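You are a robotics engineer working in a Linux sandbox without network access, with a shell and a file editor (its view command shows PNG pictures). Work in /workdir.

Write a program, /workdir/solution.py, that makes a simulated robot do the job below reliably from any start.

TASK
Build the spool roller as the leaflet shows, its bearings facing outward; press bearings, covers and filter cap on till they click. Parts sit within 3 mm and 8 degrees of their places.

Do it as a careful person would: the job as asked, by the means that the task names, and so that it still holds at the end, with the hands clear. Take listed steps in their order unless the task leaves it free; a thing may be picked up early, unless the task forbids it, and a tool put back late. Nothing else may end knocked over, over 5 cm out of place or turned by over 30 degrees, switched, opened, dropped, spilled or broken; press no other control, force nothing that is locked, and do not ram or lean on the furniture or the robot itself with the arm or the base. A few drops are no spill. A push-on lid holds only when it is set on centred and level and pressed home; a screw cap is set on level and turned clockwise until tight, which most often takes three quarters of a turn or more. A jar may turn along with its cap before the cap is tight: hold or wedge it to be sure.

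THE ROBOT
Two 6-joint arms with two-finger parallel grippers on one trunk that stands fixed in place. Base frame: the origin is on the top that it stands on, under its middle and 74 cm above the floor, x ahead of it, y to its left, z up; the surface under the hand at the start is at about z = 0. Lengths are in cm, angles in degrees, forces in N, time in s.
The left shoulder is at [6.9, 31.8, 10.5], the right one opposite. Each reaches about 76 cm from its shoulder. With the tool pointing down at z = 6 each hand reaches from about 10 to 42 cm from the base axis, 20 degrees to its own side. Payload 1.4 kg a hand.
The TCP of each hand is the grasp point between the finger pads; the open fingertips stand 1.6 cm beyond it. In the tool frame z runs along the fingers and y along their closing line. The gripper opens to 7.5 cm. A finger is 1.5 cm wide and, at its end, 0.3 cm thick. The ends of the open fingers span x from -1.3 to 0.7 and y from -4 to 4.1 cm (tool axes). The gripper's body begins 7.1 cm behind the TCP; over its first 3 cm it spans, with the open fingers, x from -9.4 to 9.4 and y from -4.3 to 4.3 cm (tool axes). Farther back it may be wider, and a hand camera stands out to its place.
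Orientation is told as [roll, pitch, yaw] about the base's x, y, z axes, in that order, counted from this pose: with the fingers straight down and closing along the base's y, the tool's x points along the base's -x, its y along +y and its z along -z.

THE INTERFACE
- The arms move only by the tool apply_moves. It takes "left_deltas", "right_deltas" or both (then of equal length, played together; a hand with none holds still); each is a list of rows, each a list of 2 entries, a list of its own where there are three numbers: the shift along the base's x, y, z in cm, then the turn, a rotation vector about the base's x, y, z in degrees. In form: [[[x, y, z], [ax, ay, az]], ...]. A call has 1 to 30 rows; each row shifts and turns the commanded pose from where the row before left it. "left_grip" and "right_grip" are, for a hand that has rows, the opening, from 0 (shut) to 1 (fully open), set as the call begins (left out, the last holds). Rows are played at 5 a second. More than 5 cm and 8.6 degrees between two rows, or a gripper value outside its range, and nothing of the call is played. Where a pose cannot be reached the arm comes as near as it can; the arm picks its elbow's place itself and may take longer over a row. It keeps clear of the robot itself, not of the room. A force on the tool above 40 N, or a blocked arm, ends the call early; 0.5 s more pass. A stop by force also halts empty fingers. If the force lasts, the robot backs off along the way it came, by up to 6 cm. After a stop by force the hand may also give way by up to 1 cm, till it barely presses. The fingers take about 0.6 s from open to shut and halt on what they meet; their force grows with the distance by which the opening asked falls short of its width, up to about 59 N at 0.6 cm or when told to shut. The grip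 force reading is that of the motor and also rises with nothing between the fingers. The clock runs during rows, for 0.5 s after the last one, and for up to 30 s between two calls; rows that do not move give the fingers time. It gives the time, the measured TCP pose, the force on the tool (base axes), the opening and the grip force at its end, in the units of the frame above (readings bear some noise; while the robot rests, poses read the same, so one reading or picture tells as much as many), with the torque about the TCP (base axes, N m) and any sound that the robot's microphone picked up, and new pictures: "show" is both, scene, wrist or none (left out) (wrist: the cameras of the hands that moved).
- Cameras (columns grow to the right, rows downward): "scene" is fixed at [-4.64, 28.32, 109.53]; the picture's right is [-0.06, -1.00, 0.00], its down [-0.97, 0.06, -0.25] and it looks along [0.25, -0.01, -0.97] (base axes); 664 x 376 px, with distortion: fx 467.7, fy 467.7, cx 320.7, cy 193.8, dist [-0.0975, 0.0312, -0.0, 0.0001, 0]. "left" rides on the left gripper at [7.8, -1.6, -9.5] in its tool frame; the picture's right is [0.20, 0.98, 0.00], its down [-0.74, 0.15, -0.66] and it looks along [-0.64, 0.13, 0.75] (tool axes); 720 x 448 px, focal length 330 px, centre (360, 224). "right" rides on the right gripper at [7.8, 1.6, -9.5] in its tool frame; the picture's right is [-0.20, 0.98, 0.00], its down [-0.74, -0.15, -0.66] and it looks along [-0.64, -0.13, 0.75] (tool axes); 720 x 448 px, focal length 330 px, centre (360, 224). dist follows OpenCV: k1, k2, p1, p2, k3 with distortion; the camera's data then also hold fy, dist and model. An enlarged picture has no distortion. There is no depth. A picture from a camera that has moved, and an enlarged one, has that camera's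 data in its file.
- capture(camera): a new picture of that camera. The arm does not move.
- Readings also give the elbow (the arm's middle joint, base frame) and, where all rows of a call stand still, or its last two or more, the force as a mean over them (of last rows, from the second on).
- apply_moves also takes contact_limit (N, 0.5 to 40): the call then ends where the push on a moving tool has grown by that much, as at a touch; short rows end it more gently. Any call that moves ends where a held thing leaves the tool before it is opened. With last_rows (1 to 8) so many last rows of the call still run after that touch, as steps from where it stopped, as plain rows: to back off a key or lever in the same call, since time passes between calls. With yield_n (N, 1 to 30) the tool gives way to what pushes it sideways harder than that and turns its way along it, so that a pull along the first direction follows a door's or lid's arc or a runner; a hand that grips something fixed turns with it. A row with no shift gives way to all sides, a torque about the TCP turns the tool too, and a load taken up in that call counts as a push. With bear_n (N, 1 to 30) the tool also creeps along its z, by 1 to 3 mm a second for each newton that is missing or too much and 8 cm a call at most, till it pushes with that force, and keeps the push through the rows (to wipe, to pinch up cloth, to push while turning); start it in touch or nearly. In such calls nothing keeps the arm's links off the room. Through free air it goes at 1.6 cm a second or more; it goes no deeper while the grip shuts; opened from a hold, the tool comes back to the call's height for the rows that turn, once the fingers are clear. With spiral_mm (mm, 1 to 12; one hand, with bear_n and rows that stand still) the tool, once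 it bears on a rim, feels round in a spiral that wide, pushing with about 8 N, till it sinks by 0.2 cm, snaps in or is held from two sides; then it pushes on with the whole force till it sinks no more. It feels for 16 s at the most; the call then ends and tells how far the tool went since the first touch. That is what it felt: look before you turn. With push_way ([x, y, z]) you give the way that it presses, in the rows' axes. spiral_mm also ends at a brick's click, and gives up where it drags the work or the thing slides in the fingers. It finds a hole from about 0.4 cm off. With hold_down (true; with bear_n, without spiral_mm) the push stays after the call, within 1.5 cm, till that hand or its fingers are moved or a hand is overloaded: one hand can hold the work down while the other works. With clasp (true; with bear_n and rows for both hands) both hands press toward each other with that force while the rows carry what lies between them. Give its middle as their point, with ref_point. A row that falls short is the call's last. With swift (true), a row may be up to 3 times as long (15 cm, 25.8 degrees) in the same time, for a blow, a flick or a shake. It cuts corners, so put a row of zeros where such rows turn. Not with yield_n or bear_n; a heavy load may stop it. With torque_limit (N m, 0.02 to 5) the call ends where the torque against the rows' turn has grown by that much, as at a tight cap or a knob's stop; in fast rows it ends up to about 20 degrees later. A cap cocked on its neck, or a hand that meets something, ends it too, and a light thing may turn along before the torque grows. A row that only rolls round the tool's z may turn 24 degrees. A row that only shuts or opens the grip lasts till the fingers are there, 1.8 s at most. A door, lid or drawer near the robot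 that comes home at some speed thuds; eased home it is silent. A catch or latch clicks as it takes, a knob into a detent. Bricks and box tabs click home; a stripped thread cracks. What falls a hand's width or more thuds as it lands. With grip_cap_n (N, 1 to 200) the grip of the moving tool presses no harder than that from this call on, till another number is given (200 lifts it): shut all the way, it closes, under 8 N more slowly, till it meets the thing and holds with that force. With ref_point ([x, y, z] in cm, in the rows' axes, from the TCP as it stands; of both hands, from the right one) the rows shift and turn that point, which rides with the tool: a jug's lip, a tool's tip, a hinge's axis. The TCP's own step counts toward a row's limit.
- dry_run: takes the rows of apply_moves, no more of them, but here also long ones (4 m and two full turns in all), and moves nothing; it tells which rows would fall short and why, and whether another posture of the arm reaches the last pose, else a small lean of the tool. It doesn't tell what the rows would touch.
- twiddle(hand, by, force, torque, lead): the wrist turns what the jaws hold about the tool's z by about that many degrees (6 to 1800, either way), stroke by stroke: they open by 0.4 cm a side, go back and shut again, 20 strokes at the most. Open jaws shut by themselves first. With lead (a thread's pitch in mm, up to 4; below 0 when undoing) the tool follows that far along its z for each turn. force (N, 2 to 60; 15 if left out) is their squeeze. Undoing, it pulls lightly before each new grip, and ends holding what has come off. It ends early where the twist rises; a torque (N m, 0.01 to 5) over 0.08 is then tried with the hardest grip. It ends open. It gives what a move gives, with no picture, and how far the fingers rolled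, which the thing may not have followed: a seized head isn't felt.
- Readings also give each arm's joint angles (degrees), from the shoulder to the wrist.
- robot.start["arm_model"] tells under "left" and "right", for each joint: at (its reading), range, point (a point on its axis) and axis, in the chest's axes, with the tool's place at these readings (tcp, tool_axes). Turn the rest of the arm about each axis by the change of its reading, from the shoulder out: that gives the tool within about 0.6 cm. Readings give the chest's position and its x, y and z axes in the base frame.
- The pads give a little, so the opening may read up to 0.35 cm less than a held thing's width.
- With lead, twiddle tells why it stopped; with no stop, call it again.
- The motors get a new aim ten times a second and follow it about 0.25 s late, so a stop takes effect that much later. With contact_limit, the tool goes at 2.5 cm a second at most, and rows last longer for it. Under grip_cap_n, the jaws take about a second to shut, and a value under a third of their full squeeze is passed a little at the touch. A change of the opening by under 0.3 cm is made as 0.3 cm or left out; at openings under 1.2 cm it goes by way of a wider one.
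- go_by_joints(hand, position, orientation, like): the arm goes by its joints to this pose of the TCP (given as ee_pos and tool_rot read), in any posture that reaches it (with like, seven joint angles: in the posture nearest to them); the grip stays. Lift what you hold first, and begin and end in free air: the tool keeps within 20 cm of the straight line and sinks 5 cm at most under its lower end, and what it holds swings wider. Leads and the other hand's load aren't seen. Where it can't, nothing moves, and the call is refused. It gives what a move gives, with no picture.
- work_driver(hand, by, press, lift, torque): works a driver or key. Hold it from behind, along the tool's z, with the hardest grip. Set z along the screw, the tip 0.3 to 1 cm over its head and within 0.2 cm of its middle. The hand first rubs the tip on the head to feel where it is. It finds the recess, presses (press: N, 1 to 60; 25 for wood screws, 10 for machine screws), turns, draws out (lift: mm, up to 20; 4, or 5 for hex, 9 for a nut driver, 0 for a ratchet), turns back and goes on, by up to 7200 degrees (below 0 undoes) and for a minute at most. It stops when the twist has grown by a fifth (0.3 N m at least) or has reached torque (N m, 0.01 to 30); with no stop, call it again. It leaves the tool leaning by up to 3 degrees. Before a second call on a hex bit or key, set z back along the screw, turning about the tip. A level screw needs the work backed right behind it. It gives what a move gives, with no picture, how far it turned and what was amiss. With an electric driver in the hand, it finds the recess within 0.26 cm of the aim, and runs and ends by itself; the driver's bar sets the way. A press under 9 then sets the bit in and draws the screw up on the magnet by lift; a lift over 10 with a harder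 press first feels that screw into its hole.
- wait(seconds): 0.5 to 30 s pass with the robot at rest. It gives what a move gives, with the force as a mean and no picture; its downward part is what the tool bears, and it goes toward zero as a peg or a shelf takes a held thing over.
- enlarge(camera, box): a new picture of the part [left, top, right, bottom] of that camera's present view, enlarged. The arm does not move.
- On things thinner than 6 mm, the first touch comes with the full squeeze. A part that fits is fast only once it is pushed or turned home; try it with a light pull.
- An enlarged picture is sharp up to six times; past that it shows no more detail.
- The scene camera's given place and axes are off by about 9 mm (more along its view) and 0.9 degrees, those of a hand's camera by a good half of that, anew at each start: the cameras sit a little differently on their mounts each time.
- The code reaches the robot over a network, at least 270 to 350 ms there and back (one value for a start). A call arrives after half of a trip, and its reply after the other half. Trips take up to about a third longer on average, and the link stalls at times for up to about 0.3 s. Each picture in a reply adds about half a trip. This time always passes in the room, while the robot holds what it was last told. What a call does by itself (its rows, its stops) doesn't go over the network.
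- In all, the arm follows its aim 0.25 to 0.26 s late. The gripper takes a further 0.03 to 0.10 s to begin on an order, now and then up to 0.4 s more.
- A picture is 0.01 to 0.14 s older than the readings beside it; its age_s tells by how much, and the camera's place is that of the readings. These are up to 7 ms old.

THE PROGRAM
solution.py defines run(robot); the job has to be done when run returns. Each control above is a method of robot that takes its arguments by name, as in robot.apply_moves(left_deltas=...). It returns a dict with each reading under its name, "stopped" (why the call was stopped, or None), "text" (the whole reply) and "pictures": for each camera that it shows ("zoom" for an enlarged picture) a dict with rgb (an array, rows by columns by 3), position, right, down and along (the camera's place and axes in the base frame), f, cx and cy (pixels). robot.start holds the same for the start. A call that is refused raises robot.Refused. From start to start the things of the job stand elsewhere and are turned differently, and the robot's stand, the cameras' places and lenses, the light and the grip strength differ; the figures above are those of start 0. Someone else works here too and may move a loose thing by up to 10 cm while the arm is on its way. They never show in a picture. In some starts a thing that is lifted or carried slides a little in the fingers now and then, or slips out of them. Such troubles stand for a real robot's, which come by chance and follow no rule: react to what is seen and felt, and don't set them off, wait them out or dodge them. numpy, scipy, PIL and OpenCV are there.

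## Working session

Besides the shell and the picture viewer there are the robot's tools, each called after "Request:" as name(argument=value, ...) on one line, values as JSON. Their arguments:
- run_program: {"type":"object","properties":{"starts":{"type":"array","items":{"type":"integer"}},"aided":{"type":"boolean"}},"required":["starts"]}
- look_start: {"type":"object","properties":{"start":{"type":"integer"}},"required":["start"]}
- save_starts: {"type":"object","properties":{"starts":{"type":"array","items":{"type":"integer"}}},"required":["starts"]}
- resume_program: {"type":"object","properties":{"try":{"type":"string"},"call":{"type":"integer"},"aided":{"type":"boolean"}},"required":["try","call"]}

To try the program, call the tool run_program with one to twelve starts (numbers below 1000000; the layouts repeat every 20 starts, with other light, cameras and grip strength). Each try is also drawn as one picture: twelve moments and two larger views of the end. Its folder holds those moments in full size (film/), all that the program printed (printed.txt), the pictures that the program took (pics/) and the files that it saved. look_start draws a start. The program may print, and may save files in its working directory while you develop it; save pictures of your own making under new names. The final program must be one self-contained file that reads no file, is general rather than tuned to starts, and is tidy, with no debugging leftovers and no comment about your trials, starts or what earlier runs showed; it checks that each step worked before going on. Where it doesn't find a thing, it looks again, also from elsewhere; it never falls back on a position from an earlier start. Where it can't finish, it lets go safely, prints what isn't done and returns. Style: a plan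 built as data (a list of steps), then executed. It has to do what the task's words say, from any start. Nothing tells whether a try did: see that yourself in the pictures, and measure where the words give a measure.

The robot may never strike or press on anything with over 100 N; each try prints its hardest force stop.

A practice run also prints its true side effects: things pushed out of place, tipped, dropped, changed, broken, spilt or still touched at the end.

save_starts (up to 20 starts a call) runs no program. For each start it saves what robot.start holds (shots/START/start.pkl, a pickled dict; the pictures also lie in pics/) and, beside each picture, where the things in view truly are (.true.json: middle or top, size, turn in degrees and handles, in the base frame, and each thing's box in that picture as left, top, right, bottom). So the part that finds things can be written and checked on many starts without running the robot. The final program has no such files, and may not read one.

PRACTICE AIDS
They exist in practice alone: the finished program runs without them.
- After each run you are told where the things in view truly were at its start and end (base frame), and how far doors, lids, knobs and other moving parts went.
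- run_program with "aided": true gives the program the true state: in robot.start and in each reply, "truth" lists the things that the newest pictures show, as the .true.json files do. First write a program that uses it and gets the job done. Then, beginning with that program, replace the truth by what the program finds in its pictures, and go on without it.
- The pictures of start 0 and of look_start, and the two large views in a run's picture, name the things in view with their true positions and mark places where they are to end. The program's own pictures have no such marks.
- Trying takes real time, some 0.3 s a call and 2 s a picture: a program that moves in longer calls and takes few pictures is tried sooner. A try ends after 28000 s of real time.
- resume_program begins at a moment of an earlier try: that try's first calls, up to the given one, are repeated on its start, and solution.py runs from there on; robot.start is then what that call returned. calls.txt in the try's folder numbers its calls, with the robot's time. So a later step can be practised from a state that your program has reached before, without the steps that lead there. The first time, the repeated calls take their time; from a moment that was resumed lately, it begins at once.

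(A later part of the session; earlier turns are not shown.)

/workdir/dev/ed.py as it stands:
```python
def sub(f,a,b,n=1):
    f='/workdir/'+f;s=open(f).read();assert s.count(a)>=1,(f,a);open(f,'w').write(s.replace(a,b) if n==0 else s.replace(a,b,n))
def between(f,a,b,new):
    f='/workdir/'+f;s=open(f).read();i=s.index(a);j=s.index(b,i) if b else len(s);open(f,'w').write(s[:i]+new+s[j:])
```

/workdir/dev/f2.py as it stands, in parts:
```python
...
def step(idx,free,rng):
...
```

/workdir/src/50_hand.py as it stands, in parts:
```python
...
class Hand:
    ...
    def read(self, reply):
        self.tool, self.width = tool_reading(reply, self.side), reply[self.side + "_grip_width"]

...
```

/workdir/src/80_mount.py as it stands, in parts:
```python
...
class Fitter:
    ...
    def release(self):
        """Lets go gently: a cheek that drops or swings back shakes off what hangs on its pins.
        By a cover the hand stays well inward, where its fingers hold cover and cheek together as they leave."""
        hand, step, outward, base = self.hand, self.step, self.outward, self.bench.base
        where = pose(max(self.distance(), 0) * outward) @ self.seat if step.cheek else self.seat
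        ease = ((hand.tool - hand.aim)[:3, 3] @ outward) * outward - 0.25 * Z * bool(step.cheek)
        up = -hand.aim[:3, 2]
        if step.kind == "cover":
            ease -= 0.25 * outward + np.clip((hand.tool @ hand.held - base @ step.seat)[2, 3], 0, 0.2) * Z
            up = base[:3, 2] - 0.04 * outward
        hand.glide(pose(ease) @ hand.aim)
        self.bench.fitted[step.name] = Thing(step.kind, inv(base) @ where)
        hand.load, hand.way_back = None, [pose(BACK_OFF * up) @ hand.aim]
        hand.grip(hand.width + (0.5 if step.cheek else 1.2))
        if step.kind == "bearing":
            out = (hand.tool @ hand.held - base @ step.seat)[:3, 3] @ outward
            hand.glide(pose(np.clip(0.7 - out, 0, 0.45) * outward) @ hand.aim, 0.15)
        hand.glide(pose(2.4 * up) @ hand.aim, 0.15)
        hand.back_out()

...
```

```bash
cd /workdir && cat dev/rel.py; cat dev/x_log.py | head -120; ls runs 2>/dev/null | head; ls
```

```text
# rel.py RUNPREFIX.. : true shift of a cover between 'is in' and the next picture
exec(open('/workdir/dev/lib.py').read())
import re
for pre in sys.argv[1:]:
  for d in sorted(glob.glob(f'/workdir/runs/{pre}*')):
    L=open(d+'/log.txt').read().split('\n');P=None
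    for i,l in enumerate(L):
        if re.search('CHECKPOINT.*is in .* cover',l):
            P=P or load(d.split('/')[-1])
            n=int([x for x in L[:i] if x.startswith('  pic')][-1].split()[1])
            g=lambda n,name:min([t for t in P.L[n]['truth'] if t['name'].endswith(name)],key=lambda t:size(np.array(t['centre'])-P.L[n]['tool'][:3,3]))
            s=-1 if 'near' in l else 1
            o=[]
            for k in (n,n+1):
                c,ch,b=g(k,'cover'),g(k,'cheek'),g(k,'base')
                o.append('gap %.1f cheek %.1f z %.1f/%.1f t%s/%s'%(s*(c['centre'][0]-ch['centre'][0]),s*(ch['centre'][0]-b['centre'][0]),c['centre'][2],ch['centre'][2],c.get('tilt'),ch.get('tilt')))
            h=P.L[n]['held']
            print(d[-11:],l.split()[-2][0],' -> '.join(o),'g',h[2],inv(h[1])[:3,3].round(1))

# ======== DEV LOGGING
import pickle,time,traceback
np.set_printoptions(precision=2,suppress=True,linewidth=200)
CAP=[1600];LOG=[];OUT=open('log.txt','w')
def say(*a): print(*a,file=OUT);OUT.flush()
_look=Hand.look
def look(self,*a,**k):
    p=_look(self,*a,**k);p.n=len(LOG)
    LOG.append(dict(png=cv2.imencode('.png',p.rgb.astype(np.uint8))[1],f=p.focal,cx=p.centre[0]+.5,cy=p.centre[1]+.5,eye=p.eye,tint=p.tint,side=self.side,tool=self.tool,width=self.width,other=self.other.tool,owidth=self.other.width,fits=[],truth=[t for t in self.robot.last.get('truth',[]) if 'corners' not in t],held=self.load and (self.load.kind,self.held,self.grasp)))
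    say('  pic',p.n,self.side,'f %.0f'%p.focal);return p
Hand.look=look
_fit=fit
NAME={id(v):k for k,v in SHAPES.items()}
def fit(p,parts,guess,slack,plays=(),back=None):
    r=_fit(p,parts,guess,slack,plays,back);parts=r.parts;names=[NAME.get(id(s),'hand') for s,_ in parts]
    if hasattr(p,'n') and not QUIET:
        LOG[p.n]['fits'].append(([(n,at) for n,(_,at) in zip(names,parts)],guess,r[0],r[1],slack))
        LOG[p.n].setdefault('final',[]).extend((n,r[0]@at) for n,(_,at) in zip(names,parts) if n!='hand')
        say('   fit','+'.join(n[:3] for n in names),'match %.2f'%r[1],'at',r[0][:3,3],'moved',step_between(guess,r[0]))
    return r
_play=Hand.play
def play(self,aims,*a,**k):
    try:
        _play(self,aims,*a,**k);r=self.robot.last
    except Setback as e:
        say('  SETBACK in play',e,EXTRA(self.robot.last));raise
    say(' #%d t%.0f'%(self.robot.n,r['clock']),self.side[0],len(aims),a,k,self.tool[:3,3],'err',step_between(self.aim,self.tool)[:3],'F',np.array(r[self.side+'_contact_force']),'w',self.width,r[self.side+'_grasp_force'],EXTRA(r));return r
Hand.play=play
def EXTRA(r): return ' | '.join(x for x in r['text'].split('\n') if not x.startswith(('left_','right_','chest','clock','truth','left joints allow','right joints allow')))[:500]
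class Spy:
    def __init__(s,r): s.r=r;s.n=0;s.start=r.start;s.Refused=r.Refused;s.last=r.start
    def __getattr__(s,k):
        f=getattr(s.r,k)
        def g(**a):
            s.n+=1;assert s.n<CAP[0],'too long';s.last=f(**a);return s.last
        return g
def logged(f):
    def run(robot):
        try: f(Spy(robot))
        except Exception: traceback.print_exc(file=OUT)
        finally: pickle.dump(LOG,open('log.pkl','wb'));pickle.dump(CHECK,open('check.pkl','wb'));OUT.flush()
    return run
def _final(name):
    f=globals()[name]
    def g(picture,kind,*a,**k):
        QUIET.append(1)
        try: r=f(picture,kind,*a,**k)
        finally: QUIET.pop()
        if not QUIET:
            if r[1]>.15 or name!='identify': LOG[picture.n].setdefault('final',[]).append((kind,r[0]))
            if r[1]>.15 or name!='identify': say('   '+name,kind,'sure %.2f'%r[1],'at',r[0][:3,3],'tilt %.0f'%angle(r[0][:3,2],Z),*(['moved',step_between(a[0],r[0])] if name!='identify' else []))
        return r
    globals()[name]=g
QUIET=[]
for _n in ('identify','follow','locate'): _final(_n)
import io,base64,zlib
CHECK={}
class _P(pickle.Pickler):
    def persistent_id(s,o):
        if isinstance(o,Spy): return 'robot'
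        if isinstance(o,type) and globals().get(o.__name__) is o and o.__name__ in('Bench','Hand','Thing','Picture','Grasp','Step','Box'): return o.__name__
        if isinstance(o,np.ndarray) and o.size>100000: return 'none'
def checkpoint(bench,tag=''):
    f=io.BytesIO();_P(f).dump(bench);CHECK[bench.robot.n]=base64.b64encode(zlib.compress(f.getvalue())).decode();say('===== CHECKPOINT',bench.robot.n,tag)
def restore(robot,n,text):
    class U(pickle.Unpickler):
        def persistent_load(s,k): return robot if k=='robot' else None if k=='none' else globals()[k]
    robot.n=n;return U(io.BytesIO(zlib.decompress(base64.b64decode(text)))).load()
RESUME=None
def true(robot,*names,near=None):
    r=robot.capture(camera='left');say('TRUE',[(t['name'][-5:],t['centre'],t.get('tilt'),t.get('yaw')) for t in r['truth'] if any(t['name'].endswith(n) for n in names) and (near is None or size(np.array(t['centre'])-near)<9)])
def _wrap(owner,name,before=None,after=None):
    f=owner[name] if isinstance(owner,dict) else getattr(owner,name)
    def g(*a,**k):
        if before: before(*a)
        r=f(*a,**k)
        if after: after(r,*a)
        return r
    owner.__setitem__(name,g) if isinstance(owner,dict) else setattr(owner,name,g)
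TB=[None]
def terr(b,kind,rel):
    T=b.robot.last.get('truth',[])
    for t in T:
        if t['name']=='roller base': TB[0]=pose(np.array(t['centre'])*[1,1,0],turn((t['yaw']+90)*Z))
    c=apply(rel,{'cheek':(0,-.85,.7),'cover':(0,0,.44)}.get(kind,(0,0,0)))
    return TB[0] is not None and min([apply(inv(TB[0]),t['centre'])-c for t in T if t['name'].endswith(kind)],key=size,default=None)
def attempt(b,f,n=3):
    for k in range(n):
        try: return f()
        except (Setback,b.robot.Refused) as e:
            say('RETRY',e)
            for h in b.hands.values(): h.back_out()
    raise Setback('gave up')
G=globals()
_wrap(G,'plan_route',lambda *a:CPU.append(time.process_time()),lambda r,kind,*a:say('ROUTE',kind,r and [(s[0],n,GRASPS[kind][n].name) for s,n in r],'cpu %.0f'%(time.process_time()-CPU.pop())))
CPU=[]
_wrap(G,'take',lambda h,t,n,s:say('TAKE',h.side,t.kind,GRASPS[t.kind][n].name,t.place))
_wrap(G,'sight_held',None,lambda r,h:say('HELD',h.side,'slip',step_between(inv(GRASPS[h.load.kind][h.grasp].tool),h.held)))
_wrap(G,'set_down',lambda h:say('SETDOWN',h.side))
_wrap(Fitter,'sight',None,lambda r,f,*a:f.hand.load and say('OFF',(inv(f.seat)@f.hand.tool@f.hand.held)[:3,3],step_between(f.tool_for(0),f.hand.tool)[3:],'true-est',terr(f.bench,f.step.kind,inv(f.bench.base)@f.hand.tool@f.hand.held)))
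_wrap(Fitter,'come_near',lambda f:checkpoint(f.bench,'in hand '+f.step.name))
_wrap(Fitter,'feel_in',lambda f:say('FEEL'),lambda r,f:checkpoint(f.bench,'is in '+f.step.name))
_init=Setback.__init__
def _si(s,*a): _init(s,*a);say('SETBACK',*a)
Setback.__init__=_si
028_start41
028_start47
028_start48
028_start51
028_start52
028_start54
028_start56
028_start59
034_start49
034_start50
dev
keep
log.txt
pics
runs
shots
solution.py
src
start0
```

```bash
cd /workdir && cat src/28_plan.py src/90_run.py; diff keep/src028/80_mount.py src/80_mount.py | sed -n 1,200p | grep -n -A25 "release\|ease" | head -70
```

```text
# ---------------------------------------------------------------- the plan

# `seat` is the part's place in the base's frame; `cheek` is the step of the cheek whose pins take it, if any.
Step = namedtuple("Step", "name kind seat cheek", defaults=[None])

NEAR = Step("near cheek", "cheek", frame((-SLOT_X, SLOT_Y, 4.28), Z, -X))
FAR = Step("far cheek", "cheek", frame((SLOT_X, SLOT_Y, 4.28), Z, X))
PLAN = [
    NEAR,
    FAR,
    Step("first near bearing", "bearing", NEAR.seat @ pose((PIN_X, 0, 0.7)), NEAR),
    Step("second near bearing", "bearing", NEAR.seat @ pose((-PIN_X, 0, 0.7)), NEAR),
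    Step("near cover", "cover", NEAR.seat @ pose((0, 0, 1.32)), NEAR),
    Step("first far bearing", "bearing", FAR.seat @ pose((-PIN_X, 0, 0.7)), FAR),
    Step("second far bearing", "bearing", FAR.seat @ pose((PIN_X, 0, 0.7)), FAR),
    Step("far cover", "cover", FAR.seat @ pose((0, 0, 1.32)), FAR),
    Step("filter cup", "cup", pose((0, RING_Y, 4.94))),
    Step("felt plug", "plug", pose((0, RING_Y, 6.19))),
    Step("filter cap", "cap", pose((0, RING_Y, 6.86))),
]
STEP_NAMED = {step.name: step for step in PLAN}

# How a part goes in, by its distance from the seat: where it first touches, how far the hand aims,
# and how near it has to be before it is let go. `squeeze` is the grip in N.
Fit = namedtuple("Fit", "touch aim near squeeze clicks")
FITS = {
    "cheek": Fit(1.4, -0.5, 0.6, 40, clicks=False),
    "bearing": Fit(1.35, 0.15, 0.73, 30, clicks=True),
    "cover": Fit(0.6, -0.4, 0.27, 40, clicks=True),
    "cup": Fit(1.0, -0.4, 0.3, 15, clicks=False),
    "plug": Fit(1.35, 0.0, 0.6, 4, clicks=False),
    "cap": Fit(1.6, -0.1, 0.5, 20, clicks=True),
}


# ---------------------------------------------------------------- the job

TRIES = 20


def recover(bench):
    """Gets both hands into free air."""
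    for hand in bench.hands.values():
        with suppress(Setback, bench.robot.Refused):
            hand.back_out()


def persist(bench, action):
    """Does the action, over again after each setback. Tells whether it worked."""
    bench.failed.clear()
    for _ in range(TRIES):
        try:
            action()
            return True
        except (Setback, bench.robot.Refused) as setback:
            print(f"Setback: {setback}")
            recover(bench)
        except DeadEnd as reason:
            print(f"Giving up: {reason}")
            break
    return False


def stand_clear(bench):
    for hand in bench.hands.values():
        if hand.load:
            set_down(hand)
        hand.park()


def run(robot):
    bench, to_do = Bench(robot), list(PLAN)
    if persist(bench, bench.survey):
        while to_do and persist(bench, Fitter(bench, to_do[0]).carry_out):
            print(f"Done: {to_do.pop(0).name}")
    persist(bench, lambda: stand_clear(bench))
    print("Not done: " + ", ".join(step.name for step in to_do) if to_do else "The spool roller is built.")
57:>         ease = ((hand.tool - hand.aim)[:3, 3] @ outward) * outward - 0.25 * Z * bool(step.cheek)
58->         up = -hand.aim[:3, 2]
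59->         if step.kind == "cover":
60:>             ease -= 0.25 * outward + np.clip((hand.tool @ hand.held - base @ step.seat)[2, 3], 0, 0.2) * Z
61->             up = base[:3, 2] - 0.04 * outward
62:>         hand.glide(pose(ease) @ hand.aim)
63->         self.bench.fitted[step.name] = Thing(step.kind, inv(base) @ where)
64->         hand.load, hand.way_back = None, [pose(BACK_OFF * up) @ hand.aim]
65->         hand.grip(hand.width + (0.5 if step.cheek else 1.2))
66->         if step.kind == "bearing":
67->             out = (hand.tool @ hand.held - base @ step.seat)[:3, 3] @ outward
68->             hand.glide(pose(np.clip(0.7 - out, 0, 0.45) * outward) @ hand.aim, 0.15)
69->         hand.glide(pose(2.4 * up) @ hand.aim, 0.15)
70->         hand.back_out()
71-122c155
72-<         Tells whether the part was between the fingers."""
73----
74->         Tells whether the part was between the fingers, and on its pins."""
75-127,132c160,167
76-<         if is_bearing:
77-<             hand.glide(pose(-0.2 * self.outward) @ hand.aim, opening=width + 0.32)
78-<             hand.glide(backed(hand.aim, -0.6 - 0.2 * (attempt % 3)), 0.2)
79-<         hand.grip(0)
80-<         squeezed = hand.width
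81-<         hand.grip(width + 1.5)
82----
83->         try:
84->             if is_bearing:
85->                 hand.glide(pose(-0.2 * self.outward) @ hand.aim, opening=width + 0.32, grip_cap_n=200)
86->                 hand.glide(backed(hand.aim, -0.6 - 0.2 * (attempt % 3)), 0.2)
87->             hand.grip(0)
```

```bash
cd /workdir && python3 dev/rel.py 037 035 2>&1 | grep " f gap"; for d in runs/037_start8[0135]; do echo $d; grep -B1 -A4 "is in far cover" $d/log.txt | cut -c1-190; done
```

```text
037_start78 f gap 1.1 cheek 3.0 z 4.3/3.5 t90/90 -> gap 1.3 cheek 3.1 z 4.1/3.4 t93/93 g 0 [0.1 1.2 0.4]
037_start79 f gap 1.2 cheek 3.0 z 4.3/3.5 t89/89 -> gap 1.3 cheek 3.2 z 4.1/3.4 t93/93 g 2 [-0.  -1.   0.4]
037_start80 f gap 1.2 cheek 3.0 z 4.2/3.5 t89/89 -> gap 1.3 cheek 3.2 z 4.1/3.4 t93/93 g 2 [-0.3 -1.1  0.4]
037_start81 f gap 1.2 cheek 3.2 z 4.2/3.5 t89/89 -> gap 1.5 cheek 3.4 z 4.0/3.4 t97/93 g 0 [-0.   1.   0.4]
037_start82 f gap 1.1 cheek 3.1 z 4.3/3.5 t89/89 -> gap 1.4 cheek 3.2 z 4.0/3.4 t93/93 g 0 [-0.1  1.   0.4]
037_start83 f gap 1.2 cheek 3.0 z 4.3/3.5 t89/89 -> gap 1.3 cheek 3.1 z 4.1/3.4 t93/93 g 0 [-0.1  1.1  0.4]
037_start84 f gap 1.1 cheek 3.0 z 4.3/3.5 t89/89 -> gap 1.5 cheek 3.1 z 4.0/3.4 t97/93 g 0 [-0.1  1.4  0.4]
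037_start85 f gap 1.2 cheek 2.9 z 4.4/3.6 t87/87 -> gap -7.4 cheek 3.1 z 4.1/3.4 t93/93 g 0 [0.  1.2 0.4]
037_start85 f gap 1.2 cheek 3.0 z 4.4/3.6 t89/89 -> gap 1.4 cheek 3.2 z 4.0/3.4 t96/93 g 0 [-0.2  1.1  0.4]
037_start86 f gap 1.2 cheek 3.0 z 4.3/3.5 t89/89 -> gap 1.4 cheek 3.1 z 4.0/3.4 t93/93 g 2 [ 0.1 -1.1  0.4]
037_start87 f gap 1.1 cheek 3.1 z 4.2/3.5 t90/90 -> gap 1.4 cheek 3.2 z 4.0/3.4 t93/93 g 0 [-0.2  1.2  0.4]
035_start60 f gap 1.1 cheek 3.1 z 4.3/3.5 t89/89 -> gap 1.3 cheek 3.2 z 4.1/3.4 t93/93 g 2 [-0.  -1.1  0.4]
035_start61 f gap 1.2 cheek 3.0 z 4.3/3.5 t89/89 -> gap 1.3 cheek 3.2 z 4.1/3.4 t93/93 g 0 [-0.2  1.1  0.4]
035_start62 f gap 1.2 cheek 3.0 z 4.3/3.5 t89/89 -> gap 1.2 cheek 3.2 z 4.1/3.4 t93/93 g 0 [-0.1  1.1  0.4]
035_start63 f gap 1.2 cheek 3.0 z 4.2/3.5 t90/90 -> gap 1.3 cheek 3.1 z 4.1/3.4 t93/93 g 0 [-0.   1.2  0.4]
035_start64 f gap 1.2 cheek 3.0 z 4.3/3.5 t89/89 -> gap 1.3 cheek 3.2 z 4.1/3.4 t93/93 g 0 [0.  1.6 0.4]
035_start66 f gap 1.2 cheek 3.1 z 4.2/3.5 t90/90 -> gap 1.2 cheek 3.2 z 4.1/3.4 t93/93 g 2 [ 0.1 -1.   0.4]
035_start67 f gap 1.2 cheek 3.0 z 4.2/3.5 t89/89 -> gap 1.3 cheek 3.2 z 4.1/3.4 t93/93 g 0 [-0.1  1.   0.4]
035_start69 f gap 1.2 cheek 3.0 z 4.2/3.5 t89/89 -> gap 1.3 cheek 3.1 z 4.1/3.4 t93/93 g 2 [ 0.2 -1.1  0.4]
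runs/037_start80
OFF [ 0.02 -0.13  0.17] [ 0.41 -0.18 -0.15] true-est [-0.07 -0.04  0.02]
===== CHECKPOINT 623 is in far cover
 #624 t1091 l 2 () {} [33.19 28.93  5.06] err [ 0.26 -0.12  0.19] F [ 1.2 -1.   0.3] w 1.22 33.8 
 #625 t1092 l 2 (1.72,) {'grip_cap_n': 200} [33.29 28.94  5.04] err [ 0.36 -0.11  0.17] F [0.6 0.1 0.4] w 1.73 0.0 
 #626 t1097 l 18 () {} [32.98 29.04  7.06] err [ 0.14 -0.09 -0.21] F [-0.7  0.2 -0.3] w 1.73 0.0 
 #627 t1099 l 4 () {} [32.86 29.1   9.16] err [ 0.09 -0.09 -0.21] F [-0.1 -0.5  0.3] w 1.73 0.0 
runs/037_start81
OFF [-0.07 -0.18  0.16] [-0.29 -0.39 -0.02] true-est [-0.07  0.05  0.07]
===== CHECKPOINT 663 is in far cover
 #664 t1099 l 2 () {} [34.72 19.13  5.14] err [ 0.27 -0.13 -0.02] F [0.  0.2 0.5] w 1.21 38.0 
 #665 t1101 l 2 (1.71,) {'grip_cap_n': 200} [34.75 19.07  5.11] err [ 0.3  -0.19 -0.05] F [ 0.5 -0.4  0. ] w 1.71 0.1 
 #666 t1105 l 18 () {} [34.37 19.25  7.  ] err [ 0.   -0.04 -0.56] F [ 0.1  0.3 -1.5] w 1.71 0.0 
 #667 t1107 l 4 () {} [34.11 19.36  8.93] err [-0.18  0.04 -0.73] F [ 0.8 -0.2 -1.2] w 1.71 0.0 
runs/037_start83
OFF [ 0.05 -0.03  0.17] [0.66 0.1  0.01] true-est [-0.02 -0.06  0.03]
===== CHECKPOINT 610 is in far cover
 #611 t1035 l 2 () {} [33.07 28.76  5.14] err [ 0.24 -0.23 -0.21] F [-0.1  0.5 -0.3] w 1.22 31.4 
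 #612 t1037 l 2 (1.72,) {'grip_cap_n': 200} [33.12 28.8   5.12] err [ 0.29 -0.19 -0.23] F [ 0.  -0.3 -0.2] w 1.72 0.0 
 #613 t1041 l 18 () {} [32.89 28.86  7.27] err [ 0.09 -0.19 -0.48] F [-0.4  0.  -0.5] w 1.72 0.0 
 #614 t1043 l 4 () {} [32.69 29.01  9.37] err [-0.09 -0.09 -0.48] F [ 0.  -0.9  0.3] w 1.72 0.1 
runs/037_start85
OFF [-0.03 -0.14  0.24] [ 0.76  0.19 -0.38] true-est [-0.32 -0.05  0.28]
===== CHECKPOINT 654 is in far cover
 #655 t1132 l 2 () {} [32.53 23.59  5.34] err [ 0.27 -0.13  0.3 ] F [-0.1  0.5  0.3] w 1.2 36.9 
 #656 t1134 l 2 (1.7,) {'grip_cap_n': 200} [32.64 23.59  5.34] err [ 0.38 -0.13  0.3 ] F [ 1.  -1.1  0.3] w 1.72 0.0 
 #657 t1138 l 18 () {} [32.18 23.67  7.21] err [ 0.15 -0.13 -0.22] F [-0.8  1.1 -0.6] w 1.72 0.1 
 #658 t1140 l 4 () {} [31.79 23.81  9.34] err [-0.03 -0.06 -0.18] F [0.2 0.3 0.1] w 1.72 0.2 
--
OFF [-0.05  0.02  0.17] [ 0.96 -0.61  0.29] true-est [-0.09 -0.    0.03]
===== CHECKPOINT 822 is in far cover
 #823 t1455 l 2 () {} [32.89 23.61  5.33] err [ 0.25  0.06 -0.08] F [ 1.7 -0.5 -0.4] w 1.22 31.7 
 #824 t1456 l 2 (1.72,) {'grip_cap_n': 200} [32.9  23.6   5.33] err [ 0.26  0.05 -0.08] F [ 1.3 -0.1 -0.8] w 1.72 0.1 
 #825 t1461 l 18 () {} [32.42 23.79  7.32] err [-0.08  0.18 -0.49] F [ 0.4  0.8 -1. ] w 1.72 0.0 
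 #826 t1462 l 4 () {} [32.25 23.85  9.33] err [-0.13  0.19 -0.58] F [-0.3 -0.1 -0.6] w 1.72 0.1 
```

```bash
cd /workdir && python3 - <<'E'
exec(open('dev/ed.py').read())
sub('src/80_mount.py','''        By a cover the hand stays well inward, where its fingers hold cover and cheek together as they leave."""''','''        The rising hand drifts toward the robot, so by the cover on that side it keeps well inward."""''')
sub('src/80_mount.py','''        if step.kind == "cover":
            ease -=''','''        if step.kind == "cover" and outward @ X < 0:
            ease -=''')
E
cat src/10_geom.py src/20_mesh.py src/25_parts.py src/30_vision.py | head -c 29000
```

```text
"""Builds the spool roller in the order of its leaflet."""
import heapq
from collections import Counter, namedtuple
from contextlib import suppress
from copy import copy
from functools import lru_cache

import cv2
import numpy as np
from numpy.linalg import inv
from scipy.spatial.distance import cdist
from scipy.spatial.transform import Rotation

# ---------------------------------------------------------------- poses (cm, degrees)

X, Y, Z = np.eye(3)


def turn(vector):
    return cv2.Rodrigues(np.radians(np.asarray(vector, float)))[0]


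def turn_of(matrix):
    return Rotation.from_matrix(matrix[:3, :3]).as_rotvec(degrees=True)


def pose(place=(0, 0, 0), axes=np.eye(3)):
    result = np.eye(4)
    result[:3, :3], result[:3, 3] = axes, place
    return result


def spin(vector):
    return pose(axes=turn(vector))


def apply(a, points):
    return np.asarray(points, float) @ a[:3, :3].T + a[:3, 3]


def size(vector):
    return np.linalg.norm(vector, axis=-1)


def unit(vector):
    vector = np.asarray(vector, float)
    return vector / np.maximum(size(vector), 1e-12)[..., None]


def frame(place, y, z):
    """The pose at `place` whose z is as given and whose y is as near as can be."""
    z = unit(z)
    x = unit(np.cross(y, z))
    return pose(place, np.column_stack([x, np.cross(z, x), z]))


def nudged(a, step):
    """Pose `a` shifted and turned about its own origin, along the outer axes."""
    return pose(a[:3, 3] + step[:3], turn(step[3:]) @ a[:3, :3])


def step_between(a, b):
    return np.r_[b[:3, 3] - a[:3, 3], turn_of(b[:3, :3] @ a[:3, :3].T)]


def angle(a, b):
    return np.degrees(np.arccos(np.clip(unit(a) @ unit(b), -1, 1)))


def turn_onto(a, b):
    """The least turn that takes direction `a` to direction `b`."""
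    return turn(unit(np.cross(a, b)) * angle(a, b))


def heading(vector):
    return np.degrees(np.arctan2(vector[1], vector[0]))


# ---------------------------------------------------------------- shapes

class Shape:
    """A surface made of lofts. A loft is a list of closed, counter-clockwise outlines, from the bottom up."""

    def __init__(self, *lofts, paint=None):
        faces, normals, ends, sides = [], [], [], []
        for loft in lofts:
            a = np.array(loft, float)
            b = np.roll(a, -1, axis=1)
            n = unit(np.cross(b[1:] - a[:-1], a[1:] - b[:-1]))
            faces += [np.stack([a[:-1], b[:-1], b[1:]], 2), np.stack([a[:-1], b[1:], a[1:]], 2)]
            normals += [n, n]
            ends += [np.stack([a[1:-1], b[1:-1]], 2), np.stack([a[:-1], a[1:]], 2)]
            sides += [np.stack([n[:-1], n[1:]], 2), np.stack([np.roll(n, 1, axis=1), n], 2)]
        faces = np.concatenate([f.reshape(-1, 3, 3) for f in faces])
        solid = size(np.cross(faces[:, 1] - faces[:, 0], faces[:, 2] - faces[:, 0])) > 1e-7
        self.faces = faces[solid]
        self.normals = np.concatenate([n.reshape(-1, 3) for n in normals])[solid]
        ends = np.concatenate([e.reshape(-1, 2, 3) for e in ends])
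        sides = np.concatenate([s.reshape(-1, 2, 3) for s in sides])
        flatness = (sides[:, 0] * sides[:, 1]).sum(1)
        real = (flatness < 0.99999) & (size(ends[:, 1] - ends[:, 0]) > 1e-6)
        self.ends, self.sides, self.sharp = ends[real], sides[real], flatness[real] < 0.85
        self.paint = paint
        self.pieces = [np.reshape(loft, (-1, 3)) for loft in lofts]
        self.corners = np.concatenate(self.pieces)

    def facing(self, eye):
        return self.faces[((eye - self.faces[:, 0]) * self.normals).sum(1) > 1e-4]

    def hides(self, eye, points):
        """Which of the points lie behind this shape, seen from `eye` (all in the shape's frame)."""
        f = self.facing(eye) - eye
        dual = np.cross(np.roll(f, -1, axis=1), np.roll(f, -2, axis=1))
        volume = (dual[:, 0] * f[:, 0]).sum(1)
        keep = np.abs(volume) > 1e-7
        dual = dual[keep] / volume[keep, None, None]
        a, b, c = ((points - eye) @ dual[:, k].T for k in range(3))
        return ((a > 0) & (b > 0) & (c > 0) & (a + b + c > 1.001)).any(1)

    def edge_marks(self, eye, spacing):
        """Evenly spaced marks on the creases and outlines that face `eye`: edge, share of its length, is outline."""
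        front = ((eye - self.ends[:, :1]) * self.sides).sum(2) > 0
        outline = front[:, 0] != front[:, 1]
        edges = np.flatnonzero(outline | (self.sharp & front[:, 0]))
        rays = unit(self.ends[edges] - eye)
        length = size(rays[:, 1] - rays[:, 0])
        run = np.cumsum(length)
        marks = np.arange(spacing / 2, run.max(initial=0), spacing)
        k = np.searchsorted(run, marks)
        return edges[k], 1 - (run[k] - marks) / length[k], outline[edges[k]]

    def on_edges(self, edges, shares):
        a, b = self.ends[edges, 0], self.ends[edges, 1]
        return a + (b - a) * shares[:, None], unit(b - a)


def oblong(half_x, half_y, z, at=(0, 0), corner=0.0):
    angles = np.radians(np.linspace(0, 90, 7 if corner > 0.5 else 4) if corner else [45.0])
    return [(at[0] + sx * (half_x - corner) + corner * np.cos(a + k * np.pi / 2),
             at[1] + sy * (half_y - corner) + corner * np.sin(a + k * np.pi / 2), z)
            for k, (sx, sy) in enumerate([(1, 1), (-1, 1), (-1, -1), (1, -1)]) for a in angles]


def closed(*outlines):
    first, last = (np.tile(np.mean(o, axis=0), (len(o), 1)) for o in (outlines[0], outlines[-1]))
    return [first, *outlines, last]


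def block(half_x, half_y, low, high, at=(0, 0), corner=0.0):
    return closed(oblong(half_x, half_y, low, at, corner), oblong(half_x, half_y, high, at, corner))


def rounded_block(half_x, half_y, low, high, bevel, at=(0, 0), corner=0.0):
    corner = max(corner, 1.05 * bevel)
    steps = [(bevel * (1 - np.sin(a)), bevel * (1 - np.cos(a))) for a in np.radians([0, 30, 60, 90])]
    levels = [(inset, low + rise) for inset, rise in steps] + [(inset, high - rise) for inset, rise in steps[::-1]]
    return closed(*[oblong(half_x - inset, half_y - inset, z, at, corner - inset) for inset, z in levels])


def lathe(profile, at=(0, 0), facets=40):
    angles = np.arange(facets) * 2 * np.pi / facets
    return [[(at[0] + r * np.cos(a), at[1] + r * np.sin(a), z) for a in angles] for r, z in profile]


# ---------------------------------------------------------------- the kit and the gripper, as shapes

PIN_X = 4.5          # a cheek's pins and a cover's holes, either side of the middle
PIN_TOP = 1.7        # from a cheek's mid-plane
SLOT_X, SLOT_Y, SLOT_TOP = 2.355, 2.8, 2.39
RING_Y, RING_TOP = -6.9, 4.59
TIP = np.array([0.05, 0.0, 1.55])     # between the ends of the fingers, in tool axes
# Sections through a finger: z, x of its straight and of its sloping edge, and inner and outer y beyond the opening.
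FINGER = np.array([(-7.1, 0.69, -8.5, 0.4, 2.5), (-5.56, 0.69, -7.18, 0.347, 2.6), (-4.75, 0.68, -6.13, 0.295, 2.27),
                   (-1.22, 0.68, -2.98, 0.082, 0.777), (0.07, 0.66, -1.83, 0.003, 0.55),
                   (1.43, 0.65, -0.61, -0.002, 0.308), (1.55, 0.45, -0.41, 0.013, 0.212)])


def base_shape():
    slots = [[oblong(0.64 - inset, 2.835 - inset, z, (side * SLOT_X, SLOT_Y))
              for inset, z in [(-0.01, 1.001), (0, 1.001), (0, SLOT_TOP), (0.165, SLOT_TOP), (0.32, 2.235), (0.32, 1)]]
             for side in (-1, 1)]
    ring = lathe([(0.94, 3.62), (1.55, 3.62), (1.55, RING_TOP), (1.08, RING_TOP), (0.93, 4.44), (0.93, 3.62),
                  (0.94, 3.62)], (0, RING_Y))
    post = block(0.88, 0.56, 0.9, RING_TOP, (0, -8.9))
    return Shape(rounded_block(4.94, 9.93, 0.28, 1, 0.12), post, ring, *slots, paint="base")


def cheek_shape():
    tab = closed(oblong(2.36, 0.16, -3.3), oblong(2.5, 0.298, -3.16), oblong(2.5, 0.298, -1.8))[:-1]
    pins = [lathe([(0.56, 0.29), (0.55, 0.29), (0.55, 0.35), (0.36, 0.35), (0.36, PIN_TOP - 0.16), (0.24, PIN_TOP),
                   (0, PIN_TOP)], (side * PIN_X, 0), 24) for side in (-1, 1)]
    return Shape(block(6.19, 1.69, -0.29, 0.29, (0, -0.1), 1.0), apply(spin([-90, 0, 0]), tab), *pins, paint="cheek")


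def cover_shape():
    holes = [lathe([(0.44, 0.236), (0.43, 0.236), (0.43, -0.236), (0.44, -0.236)], (side * PIN_X, 0), 24)
             for side in (-1, 1)]
    rib = [oblong(2.77 + out, 0.59 + out, 0.236, corner=0.16 + out) for out in (0.01, 0)]
    rib += rounded_block(2.77, 0.59, 0, 1.07, 0.15, corner=0.16)[5:]
    return Shape(block(5.99, 1.385, -0.235, 0.235), rib, *holes, paint="cover")


def bearing_shape():
    half = [(0.4, 0.3), (0.45, 0.35), (0.6, 0.35), (0.6, 0.33), (0.92, 0.33), (0.92, 0.35), (1.1, 0.35)]
    return Shape(lathe([(r, -z) for r, z in half] + half[::-1] + [(0.4, -0.3)]))


@lru_cache(None)
def hand_shape(opening):
    """Roughly, all of a hand that hides things: the fingers and the body behind them."""
    fingers = [closed(*[oblong((front - back) / 2, (outer - inner) / 2, z,
                               ((front + back) / 2, side * (opening + inner + outer) / 2))
                        for z, front, back, inner, outer in FINGER]) for side in (1, -1)]
    return Shape(*fingers, block(5.2, 3.6, -10, -7, (-4.3, 0)))


@lru_cache(None)
def fingers_shape(opening):
    """The free part of the fingers. Their edges are rounded, so only their outline shows."""
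    def section(z, front, back, inner, outer):
        bevel = min(0.07, (outer - inner) / 4)
        return [(x, opening / 2 + y, z) for x, y in [
            (front - bevel, inner), (front, inner + bevel), (front, outer - bevel), (front - bevel, outer),
            (back + bevel, outer), (back, outer - bevel), (back, inner + bevel), (back + bevel, inner)]]

    finger = np.array(closed(*[section(*row) for row in FINGER[1:]])[1:])
    shape = Shape(finger, finger[:, ::-1] * [1, -1, 1])
    shape.sharp[:] = False
    return shape


PLUG = np.array(lathe([(0, -1.25), (0.87, -1.25), (1, -1.12), (1, 1.12), (0.87, 1.25), (0, 1.25)]))
SHAPES = {
    "base": base_shape(),
    "cheek": cheek_shape(),
    "cover": cover_shape(),
    "bearing": bearing_shape(),
    "cup": Shape(lathe([(0, -1.35), (0.75, -1.35), (0.9, -1.2), (0.9, -0.35)]),
                 lathe([(0.9, -0.35), (1.4, -0.35), (1.4, 0.72), (1.26, 0.72), (1.26, 1.33), (1.1, 1.33), (1.1, 0),
                        (0, 0)]), paint="cup"),
    "plug": Shape(PLUG, paint="plug"),
    **{f"plug {mm} wide": Shape(PLUG * [1, mm / 20, 1], paint="plug") for mm in range(16, 21)},
    "cap": Shape(lathe([(0, 0.6), (1.3, 0.6), (1.3, -1.2), (1.55, -1.2), (1.55, 0.75), (1.0, 1.0), (0.5, 1.15),
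                        (0, 1.2)]), paint="cap"),
}


# ---------------------------------------------------------------- seeing

RANDOM = np.random.default_rng(1)
SURE = 0.3     # a thing counts as seen from here on


def ramp(value, low, high):
    return np.clip((value - low) / (high - low), 0, 1)


def grown(mask, pixels):
    return cv2.dilate(mask, np.ones((2 * int(pixels) + 1,) * 2, np.uint8))


def chroma(rgb):
    """How much redder than green and how much greener than blue, as logarithms."""
    level = np.log(rgb + 6)
    return level[..., 0] - level[..., 1], level[..., 1] - level[..., 2]


def wood_tint(rgb):
    """The bench's chroma in this camera: the yardstick for all other colours."""
    red, warm = chroma(np.asarray(rgb, np.float32))
    wood = (red > 0.03) & (red < 0.35) & (warm > 0.15) & (warm < 0.6) & (rgb[..., 1] > 80)
    return (float(np.median(red[wood])), float(np.median(warm[wood]))) if wood.any() else (0.16, 0.27)


class Picture:
    """A picture, the pose of its camera, and the shapes (with their poses) that stand in its view."""

    def __init__(self, shot, eye, tint, blockers=()):
        self.rgb = np.asarray(shot["rgb"], np.float32)
        self.focal, self.centre = shot["f"], np.array([shot["cx"], shot["cy"]]) - 0.5
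        self.eye, self.tint, self.blockers = eye, tint, list(blockers)
        self.extent = np.array(self.rgb.shape[1::-1])
        self.kept = {}

    def pixels(self, points):
        ahead = apply(inv(self.eye), points)
        return ahead[..., :2] / np.maximum(ahead[..., 2:], 0.3) * self.focal + self.centre

    def ground(self, pixels, height):
        """Where the rays through these pixels meet the level `height`."""
        flat = (np.asarray(pixels, float) - self.centre) / self.focal
        rays = np.concatenate([flat, np.ones_like(flat[..., :1])], -1) @ self.eye[:3, :3].T
        return self.eye[:3, 3] + rays * (height - self.eye[2, 3]) / np.minimum(rays[..., 2:], -0.01)

    def smooth(self, blur):
        blur = 0.8 * 2 ** max(0, round(np.log2(blur / 0.8)))
        if blur not in self.kept:
            self.kept[blur] = cv2.GaussianBlur(16 * np.sqrt(self.rgb + 4), (0, 0), blur)
        return self.kept[blur]

    def paint(self, kind):
        """For each pixel, from 0 to 1, how well it has the colour of that kind of thing."""
        if kind not in self.kept:
            rgb = cv2.GaussianBlur(self.rgb, (0, 0), 1.0)
            red, warm = chroma(rgb)
            wood_red, wood_warm = self.tint
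            wood = (np.abs(red - wood_red) < 0.08) & (np.abs(warm - wood_warm) < 0.12)
            light = rgb[..., 0] / (np.median(rgb[..., 0][wood]) if wood.mean() > 0.05 else 170.0)
            pale = ramp((red + warm) / (wood_red + wood_warm), 0.9, 0.1) * ramp(red, -0.25, -0.15)
            grey = ramp(pale, 0.2, 0.55)
            crimson = ramp(red - 1.3 * warm, 0.15, 0.35) * ramp(red - wood_red, 0.08, 0.2)
            self.kept[kind] = {
                "cheek": ramp(red - wood_red, 0.11, 0.23) * (1 - crimson) * ramp(light + ramp(red, 0.5, 1), 0.4, 0.65),
                "cover": ramp(red, -0.15, -0.35) * ramp(warm, -0.2, -0.1),
                "plug": ramp(warm - wood_warm - 2 * (red - wood_red), 0.2, 0.38) * ramp(warm - wood_warm, 0.05, 0.2),
                "cap": crimson,
                "bearing": crimson,
                "cup": pale * ramp(light, 0.4, 0.6),
                "denim": ramp(warm - wood_warm, -0.29, -0.35) * ramp(red, -0.35, -0.25),
                "paper": grey * ramp(light, 0.75, 0.9),
                "wood": wood,
                "steel": grey,
                "base": np.maximum(grey * ramp(light, 0.95, 0.75), ramp(light, 0.3, 0.2)),
            }[kind].astype(np.float32)
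        return self.kept[kind]

    def silhouette(self, shape, where, shrink=1):
        mask = np.zeros(self.extent[::-1] // shrink, np.uint8)
        for corners in (apply(where, piece) for piece in shape.pieces):
            if ((corners - self.eye[:3, 3]) @ self.eye[:3, 2]).max() > 0:
                pixels = np.clip(self.pixels(corners) / shrink * 8, -1e5, 1e5).astype(np.int32)
                cv2.fillConvexPoly(mask, cv2.convexHull(pixels), 1, shift=3)
        return mask

    def open_view(self):
        if "open" not in self.kept:
            blocked = np.zeros(self.extent[::-1], np.uint8)
            for shape, where in self.blockers:
                blocked |= self.silhouette(shape, where)
            self.kept["open"] = 1 - grown(blocked, 2 + self.focal / 200)
        return self.kept["open"]

    def edges(self):
        """The picture's edges, one pixel wide, as complex numbers: strength from 0 to 1, and twice the angle."""
        if "edges" not in self.kept:
            image = self.smooth(self.focal / 800)
            dx, dy = (cv2.Sobel(image, cv2.CV_32F, k, 1 - k) for k in (1, 0))
            contrast = np.hypot(dx, dy).max(2)
            least = max(10, 3 * np.median(contrast))
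            thin = cv2.Canny(dx.astype(np.int16), dy.astype(np.int16), least, 1.5 * least, L2gradient=True) > 0
            way = np.exp(1j * np.angle(((dx + 1j * dy) ** 2).sum(2)))
            self.kept["edges"] = thin * way * contrast / (contrast + 2 * least)
        return self.kept["edges"]

    def behind(self, blockers):
        """The same picture with more shapes standing in its view."""
        other = copy(self)
        other.blockers = self.blockers + list(blockers)
        other.kept = {key: value for key, value in self.kept.items() if key != "open"}
        return other

    def marks(self, shape, where, riders=(), count=500):
        """Visible marks on the shape's edges: place on the shape, pixel, outward normal, and whether only
        background lies beyond. Riders are shapes that may hide it, posed in its frame."""
        eye = apply(inv(where), self.eye[:3, 3])
        spacing = 4 / self.focal
        for _ in range(2):
            edges, shares, outline = shape.edge_marks(eye, spacing)
            points, along = shape.on_edges(edges, shares)
            pixels = self.pixels(apply(where, points))
            keep = np.flatnonzero(((pixels > 5) & (pixels < self.extent - 6)).all(1))
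            if len(keep) < 1.2 * count:
                break
            spacing *= len(keep) / count
        keep = keep[~shape.hides(eye, points[keep])]
        for other, at in [*riders, *[(s, inv(where) @ at) for s, at in self.blockers]]:
            keep = keep[~other.hides(apply(inv(at), eye), apply(inv(at), points[keep]))]
        points, pixels = points[keep], pixels[keep]
        outward = unit(np.cross(along[keep], points - eye))
        outward *= np.where((outward * shape.sides[edges[keep]].sum(1)).sum(1) < 0, -1, 1)[:, None]
        tangent = unit(self.pixels(apply(where, points + 0.01 * along[keep])) - pixels)
        normals = tangent[:, ::-1] * [1, -1]
        normals *= np.sign((normals * (self.pixels(apply(where, points + 0.01 * outward)) - pixels)).sum(1))[:, None]
        return points, pixels, normals, outline[keep] & ~shape.hides(eye, eye + 9 * (points + 0.04 * outward - eye))


def sample(image, pixels):
    pixels = pixels.astype(np.float32)
    return cv2.remap(image, pixels[..., 0], pixels[..., 1], cv2.INTER_CUBIC, borderMode=cv2.BORDER_REPLICATE)


STEPS = np.arange(-16, 17)


def riders_of(part, parts):
    return [(other[0], inv(part[1]) @ other[1]) for other in parts if other is not part]


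def edge_evidence(picture, part, parts, where, reach):
    """Looks for edges across each mark, `reach` cm to either side, in STEPS. Gives how the marks move with the pose,
    the strength and the exact place of the edge at each step, and which marks lie on the outline."""
    shape, at = part
    points, pixels, normals, outer = picture.marks(shape, where @ at, riders_of(part, parts), 200 + 300 // len(parts))
    if not len(points):
        return np.zeros((0, 6)), np.zeros((0, len(STEPS))), np.zeros((0, len(STEPS))), outer
    points, seen = apply(at, points), inv(picture.eye) @ where
    ahead = apply(seen, points)
    step = np.clip(reach * picture.focal / np.median(ahead[:, 2]) / STEPS[-1], 0.4, 6)
    slope = np.c_[normals, -(normals * ahead[:, :2]).sum(1) / ahead[:, 2]] @ seen[:3, :3]
    slope *= picture.focal / ahead[:, 2:] / step
    line = pixels[:, None] + normals[:, None] * step * np.arange(STEPS[0] - 1, STEPS[-1] + 2)[:, None]
    across, along = max(1, step) * normals[:, None], max(1.5, step) * normals[:, None, ::-1] * [1, -1]
    image = picture.smooth(0.7 * step)
    contrast = size(sum(sample(image, line + k * along + across) - sample(image, line + k * along - across)
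                        for k in (-1, 0, 1))) / 3
    before, here, after = contrast[:, :-2], contrast[:, 1:-1], contrast[:, 2:]
    excess = np.maximum(here - np.clip(2 * np.percentile(here, 20), 1, 3.5), 0)
    strength = ((here > before) & (here >= after)) * excess / (excess + 5)
    if shape.paint:
        inside, outside = (sample(picture.paint(shape.paint), line[:, 1:-1] + k * across) for k in (-2.5, 2.5))
        strength *= np.where(outer[:, None], np.clip(0.3 + 0.7 * inside - 0.5 * outside, 0.1, 1),
                             0.3 + 0.15 * (inside + outside))
    place = STEPS + np.clip(0.5 * (before - after) / np.minimum(before - 2 * here + after, -1e-6), -0.5, 0.5)
    return np.c_[slope, np.radians(np.cross(points, slope))], strength, place, outer


def attraction(strength, place, width):
    """For each mark and step: the pull of the edge that draws most, and that edge's place."""
    pulls = strength[:, None] * np.exp(-0.5 * ((STEPS[:, None] - STEPS) / width) ** 2).astype(np.float32)
    pull = np.pad(pulls.max(2), ((0, 0), (1, 1)))
    return pull, np.pad(np.take_along_axis(place, pulls.argmax(2), 1), ((0, 0), (1, 1)))


def best_step(slope, strength, place, stiffness, drift, draws):
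    """The change of pose that lays most marks on edges: random draws of edges, the best of them refined."""
    rows = np.arange(len(slope))

    def under(table, steps):
        return table[rows, np.clip(np.rint(steps @ slope.T).astype(int) - STEPS[0] + 1, 0, len(STEPS) + 1)]

    def solve(slopes, weights, targets):
        weighted = np.swapaxes(slopes * weights[..., None], -1, -2)
        pull = weighted @ targets[..., None] - (stiffness * drift)[:, None]
        return np.linalg.solve(weighted @ slopes + np.diag(stiffness), pull)[..., 0]

    def merit(steps):
        return under(narrow[0], steps).sum(1) - 0.004 * len(rows) * (stiffness * (steps + drift) ** 2).sum(1)

    narrow, wide = attraction(strength, place, 1.6), attraction(strength, place, 3.5)
    steps = np.zeros((1, len(drift)))
    if draws:
        odds = (strength ** 2).ravel().astype(float) + 1e-12
        marks, at = np.divmod(RANDOM.choice(odds.size, (draws, 8), p=odds / odds.sum()), len(STEPS))
        drawn = solve(slope[marks], 1.0 * (np.arange(8) < RANDOM.integers(2, 9, (draws, 1))), place[marks, at])
        steps = np.r_[steps, drawn[np.argsort(-merit(drawn))[:24]]]
    for pull, target in [wide] * 3 + [narrow] * 5:
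        steps = solve(slope, 0.15 * under(pull, steps), under(target, steps))
    step = steps[merit(steps).argmax()]
    return step, under(narrow[0], step[None])[0]


# Some parts, by number, may shift and turn about `pivot` against the others: six figures of `slack` tell how far.
Play = namedtuple("Play", "members pivot slack")
# A second picture, from a camera that rides with the parts and has them at `anchor`, of a shape that stands at `where`.
LookBack = namedtuple("LookBack", "picture anchor shape where")
Fitting = namedtuple("Fitting", "where match parts")


def fit(picture, parts, guess, slack, plays=(), back=None):
    """The pose at which the edges of the parts (shapes with their poses in a common frame) lie on those of the picture,
    how well they do, from 0 to 1, and the parts as they then are.
    `slack` is how far the guess may be off, along and about its own axes."""
    slack = np.array([np.repeat(slack, 6 // len(slack))] + [play.slack for play in plays], float)
    radius = min(4, max(size(apply(at, shape.corners)).max() for shape, at in parts))
    reach = 2 * slack[:, :3].max() + np.radians(slack[:, 3:].max()) * radius
    where, match, placed, drift, free = guess, 0.0, list(parts), np.zeros_like(slack), slack > 0
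    finest = 0.3 if back else 0.03
    for reach in [reach] + [reach / 2.2 ** k for k in range(6) if reach / 2.2 ** k > finest + 0.03] + [finest]:
        found = [edge_evidence(picture, part, placed, where, reach) for part in placed]
        if back:
            part = (back.shape, inv(where) @ back.where)
            slope, *rest = edge_evidence(back.picture, part, [part], back.anchor, reach)
            found.append((-slope, *rest))
        slope, strength, place, outer = (np.concatenate(column) for column in zip(*found))
        if len(slope) < 15:
            return Fitting(guess, 0.0, parts)
        owner = np.repeat(range(len(found)), [len(evidence[0]) for evidence in found])
        slope = np.stack([slope] + [np.c_[slope[:, :3], slope[:, 3:] - np.radians(np.cross(play.pivot, slope[:, :3]))]
                                    * np.isin(owner, play.members)[:, None] for play in plays], 1)
        steps = np.zeros_like(slack)
        steps[free], support = best_step(slope[:, free], strength, place, slack[free] ** -2, drift[free],
                                         800 if reach > finest else 0)
        where = where @ nudged(pose(), steps[0])
        match = np.average(ramp(support, 0.03, 0.25), weights=0.4 + outer)
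        drift = np.r_[[step_between(pose(), inv(guess) @ where)], drift[1:] + steps[1:]]
        for play, shift in zip(plays, drift[1:]):
            for k in play.members:
                placed[k] = (parts[k][0], nudged(pose(play.pivot), shift) @ inv(pose(play.pivot)) @ parts[k][1])
    return Fitting(where, match, placed)


LEVELS = (0.45, 0.25, 0.7)     # at which a colour is told from its surroundings


def colour_match(picture, kind, where):
    """How well the thing's colour lies where it should, from 0 to 1."""
    if kind == "bearing":
        eye = unit(apply(inv(where), picture.eye[:3, 3]))
        seal = picture.pixels(apply(where, lathe([(0.76, 0.33 * np.sign(eye[2]))])))
        shown = sample(picture.open_view(), seal) * (abs(eye[2]) > 0.35)
        return ramp(((sample(picture.paint(kind), seal) * shown).sum() + 1) / (shown.sum() + 1), 0, 0.7)
    drawn = picture.silhouette(SHAPES[kind], where) * picture.open_view()
    around = grown(drawn, 2 + 0.1 * np.sqrt(drawn.sum())) * picture.open_view()
    masks = [(picture.paint(SHAPES[kind].paint) > level) * around for level in LEVELS]
    shaded = kind == "cup" and size(where[:3, 3] - picture.eye[:3, 3]) < 18.5     # it then has the bench's colour
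    return max(0.85 * shaded, *((drawn & mask).sum() / max((drawn | mask).sum(), 1) for mask in masks))


def edges_explained(picture, kind, where):
    """What share of the edges within the thing's outline its shape accounts for."""
    shape, scale = SHAPES[kind], picture.focal / size(where[:3, 3] - picture.eye[:3, 3])
    drawn = np.zeros(picture.extent[::-1], np.uint8)
    columns, rows = np.rint(picture.marks(shape, where, count=3000)[1]).astype(int).T
    drawn[rows, columns] = 1
    edges = abs(picture.edges()) * picture.open_view() * grown(picture.silhouette(shape, where), 1 + 0.1 * scale)
    return (edges * grown(drawn, 2 + 0.04 * scale)).sum() / max(edges.sum(), 1)


def locate(picture, kind, guess, slack, pivot=None):
    """The pose of a thing near a guess, and how sure that is, from 0 to 1. The slack holds for the pivot's axes."""
    pivot = guess if pivot is None else pivot
    moved, match, _ = fit(picture, [(SHAPES[kind], inv(pivot) @ guess)], pivot, slack)
    where = moved @ inv(pivot) @ guess
    return where, match * colour_match(picture, kind, where) * edges_explained(picture, kind, where)


def other_guesses(picture, parts, guess, reach, count):
    """The guess, shifted by up to `reach` to where the parts' edges have most edges of the picture along them."""
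    ray, found = guess[:3, 3] - picture.eye[:3, 3], []
    spectrum = np.fft.fft2(picture.edges() * picture.open_view())
    for deeper in (0, -0.6 * reach, 0.6 * reach):
        where, drawn = pose(deeper * unit(ray)) @ guess, np.zeros(spectrum.shape, complex)
        scale = picture.focal / max(apply(inv(picture.eye), where[:3, 3])[2], 5)
        for part in parts:
            _, pixels, normals, _ = picture.marks(part[0], where @ part[1], riders_of(part, parts))
            drawn[tuple(np.rint(pixels).astype(int).T[::-1])] = (normals @ [1, 1j]) ** 2
        overlap = np.fft.fftshift(np.fft.ifft2(spectrum * np.fft.fft2(drawn).conj()).real) / (abs(drawn).sum() + 20)
        overlap = cv2.GaussianBlur(overlap, (0, 0), 0.08 * scale + 1)
        for peak in np.argwhere(overlap == cv2.dilate(overlap, np.ones((int(1.4 * scale) + 3,) * 2)))[:2000]:
            shift = picture.eye[:3, :2] @ (peak[::-1] - picture.extent / 2) / scale
            if size(shift) < reach:
                found.append((overlap[tuple(peak)] * (0.08 * scale + 1), pose(shift) @ where))
    return [where for _, where in sorted(found, key=lambda option: -option[0])[:count]]


def follow(picture, kind, guess, slack):
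    """Like `locate`, but it also tries from farther off."""
    results = [locate(picture, kind, guess, slack)]
    if results[0][1] < 0.55:
        results += [locate(picture, kind, other, slack)
                    for other in other_guesses(picture, [(SHAPES[kind], pose())], guess, 3 * slack[0], 4)]
    return max(results, key=lambda result: result[1])


def middle_of(mask):
    moments = cv2.moments(mask, True)
    return np.array([moments["m10"], moments["m01"]]) / max(moments["m00"], 1)


def patches(picture, kind):
    """The patches with that kind's colour and about its size: (mask, place on the bench) for each."""
    least, most = {"base": (30, 260), "cheek": (8, 110), "cover": (6, 80), "bearing": (0.3, 4), "plug": (1.5, 10),
                   "cup": (2.5, 16), "cap": (3, 16), "steel": (0.5, 5)}[kind]
    found, cleaning = [], cv2.MORPH_CLOSE if kind == "bearing" else cv2.MORPH_OPEN
    for level in LEVELS:
        mask = (picture.paint(kind) > level).astype(np.uint8) * picture.open_view()
        mask = cv2.morphologyEx(mask, cleaning, np.ones((3, 3), np.uint8))
        count, labels, stats, middles = cv2.connectedComponentsWithStats(mask)
        places = picture.ground(mid
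```

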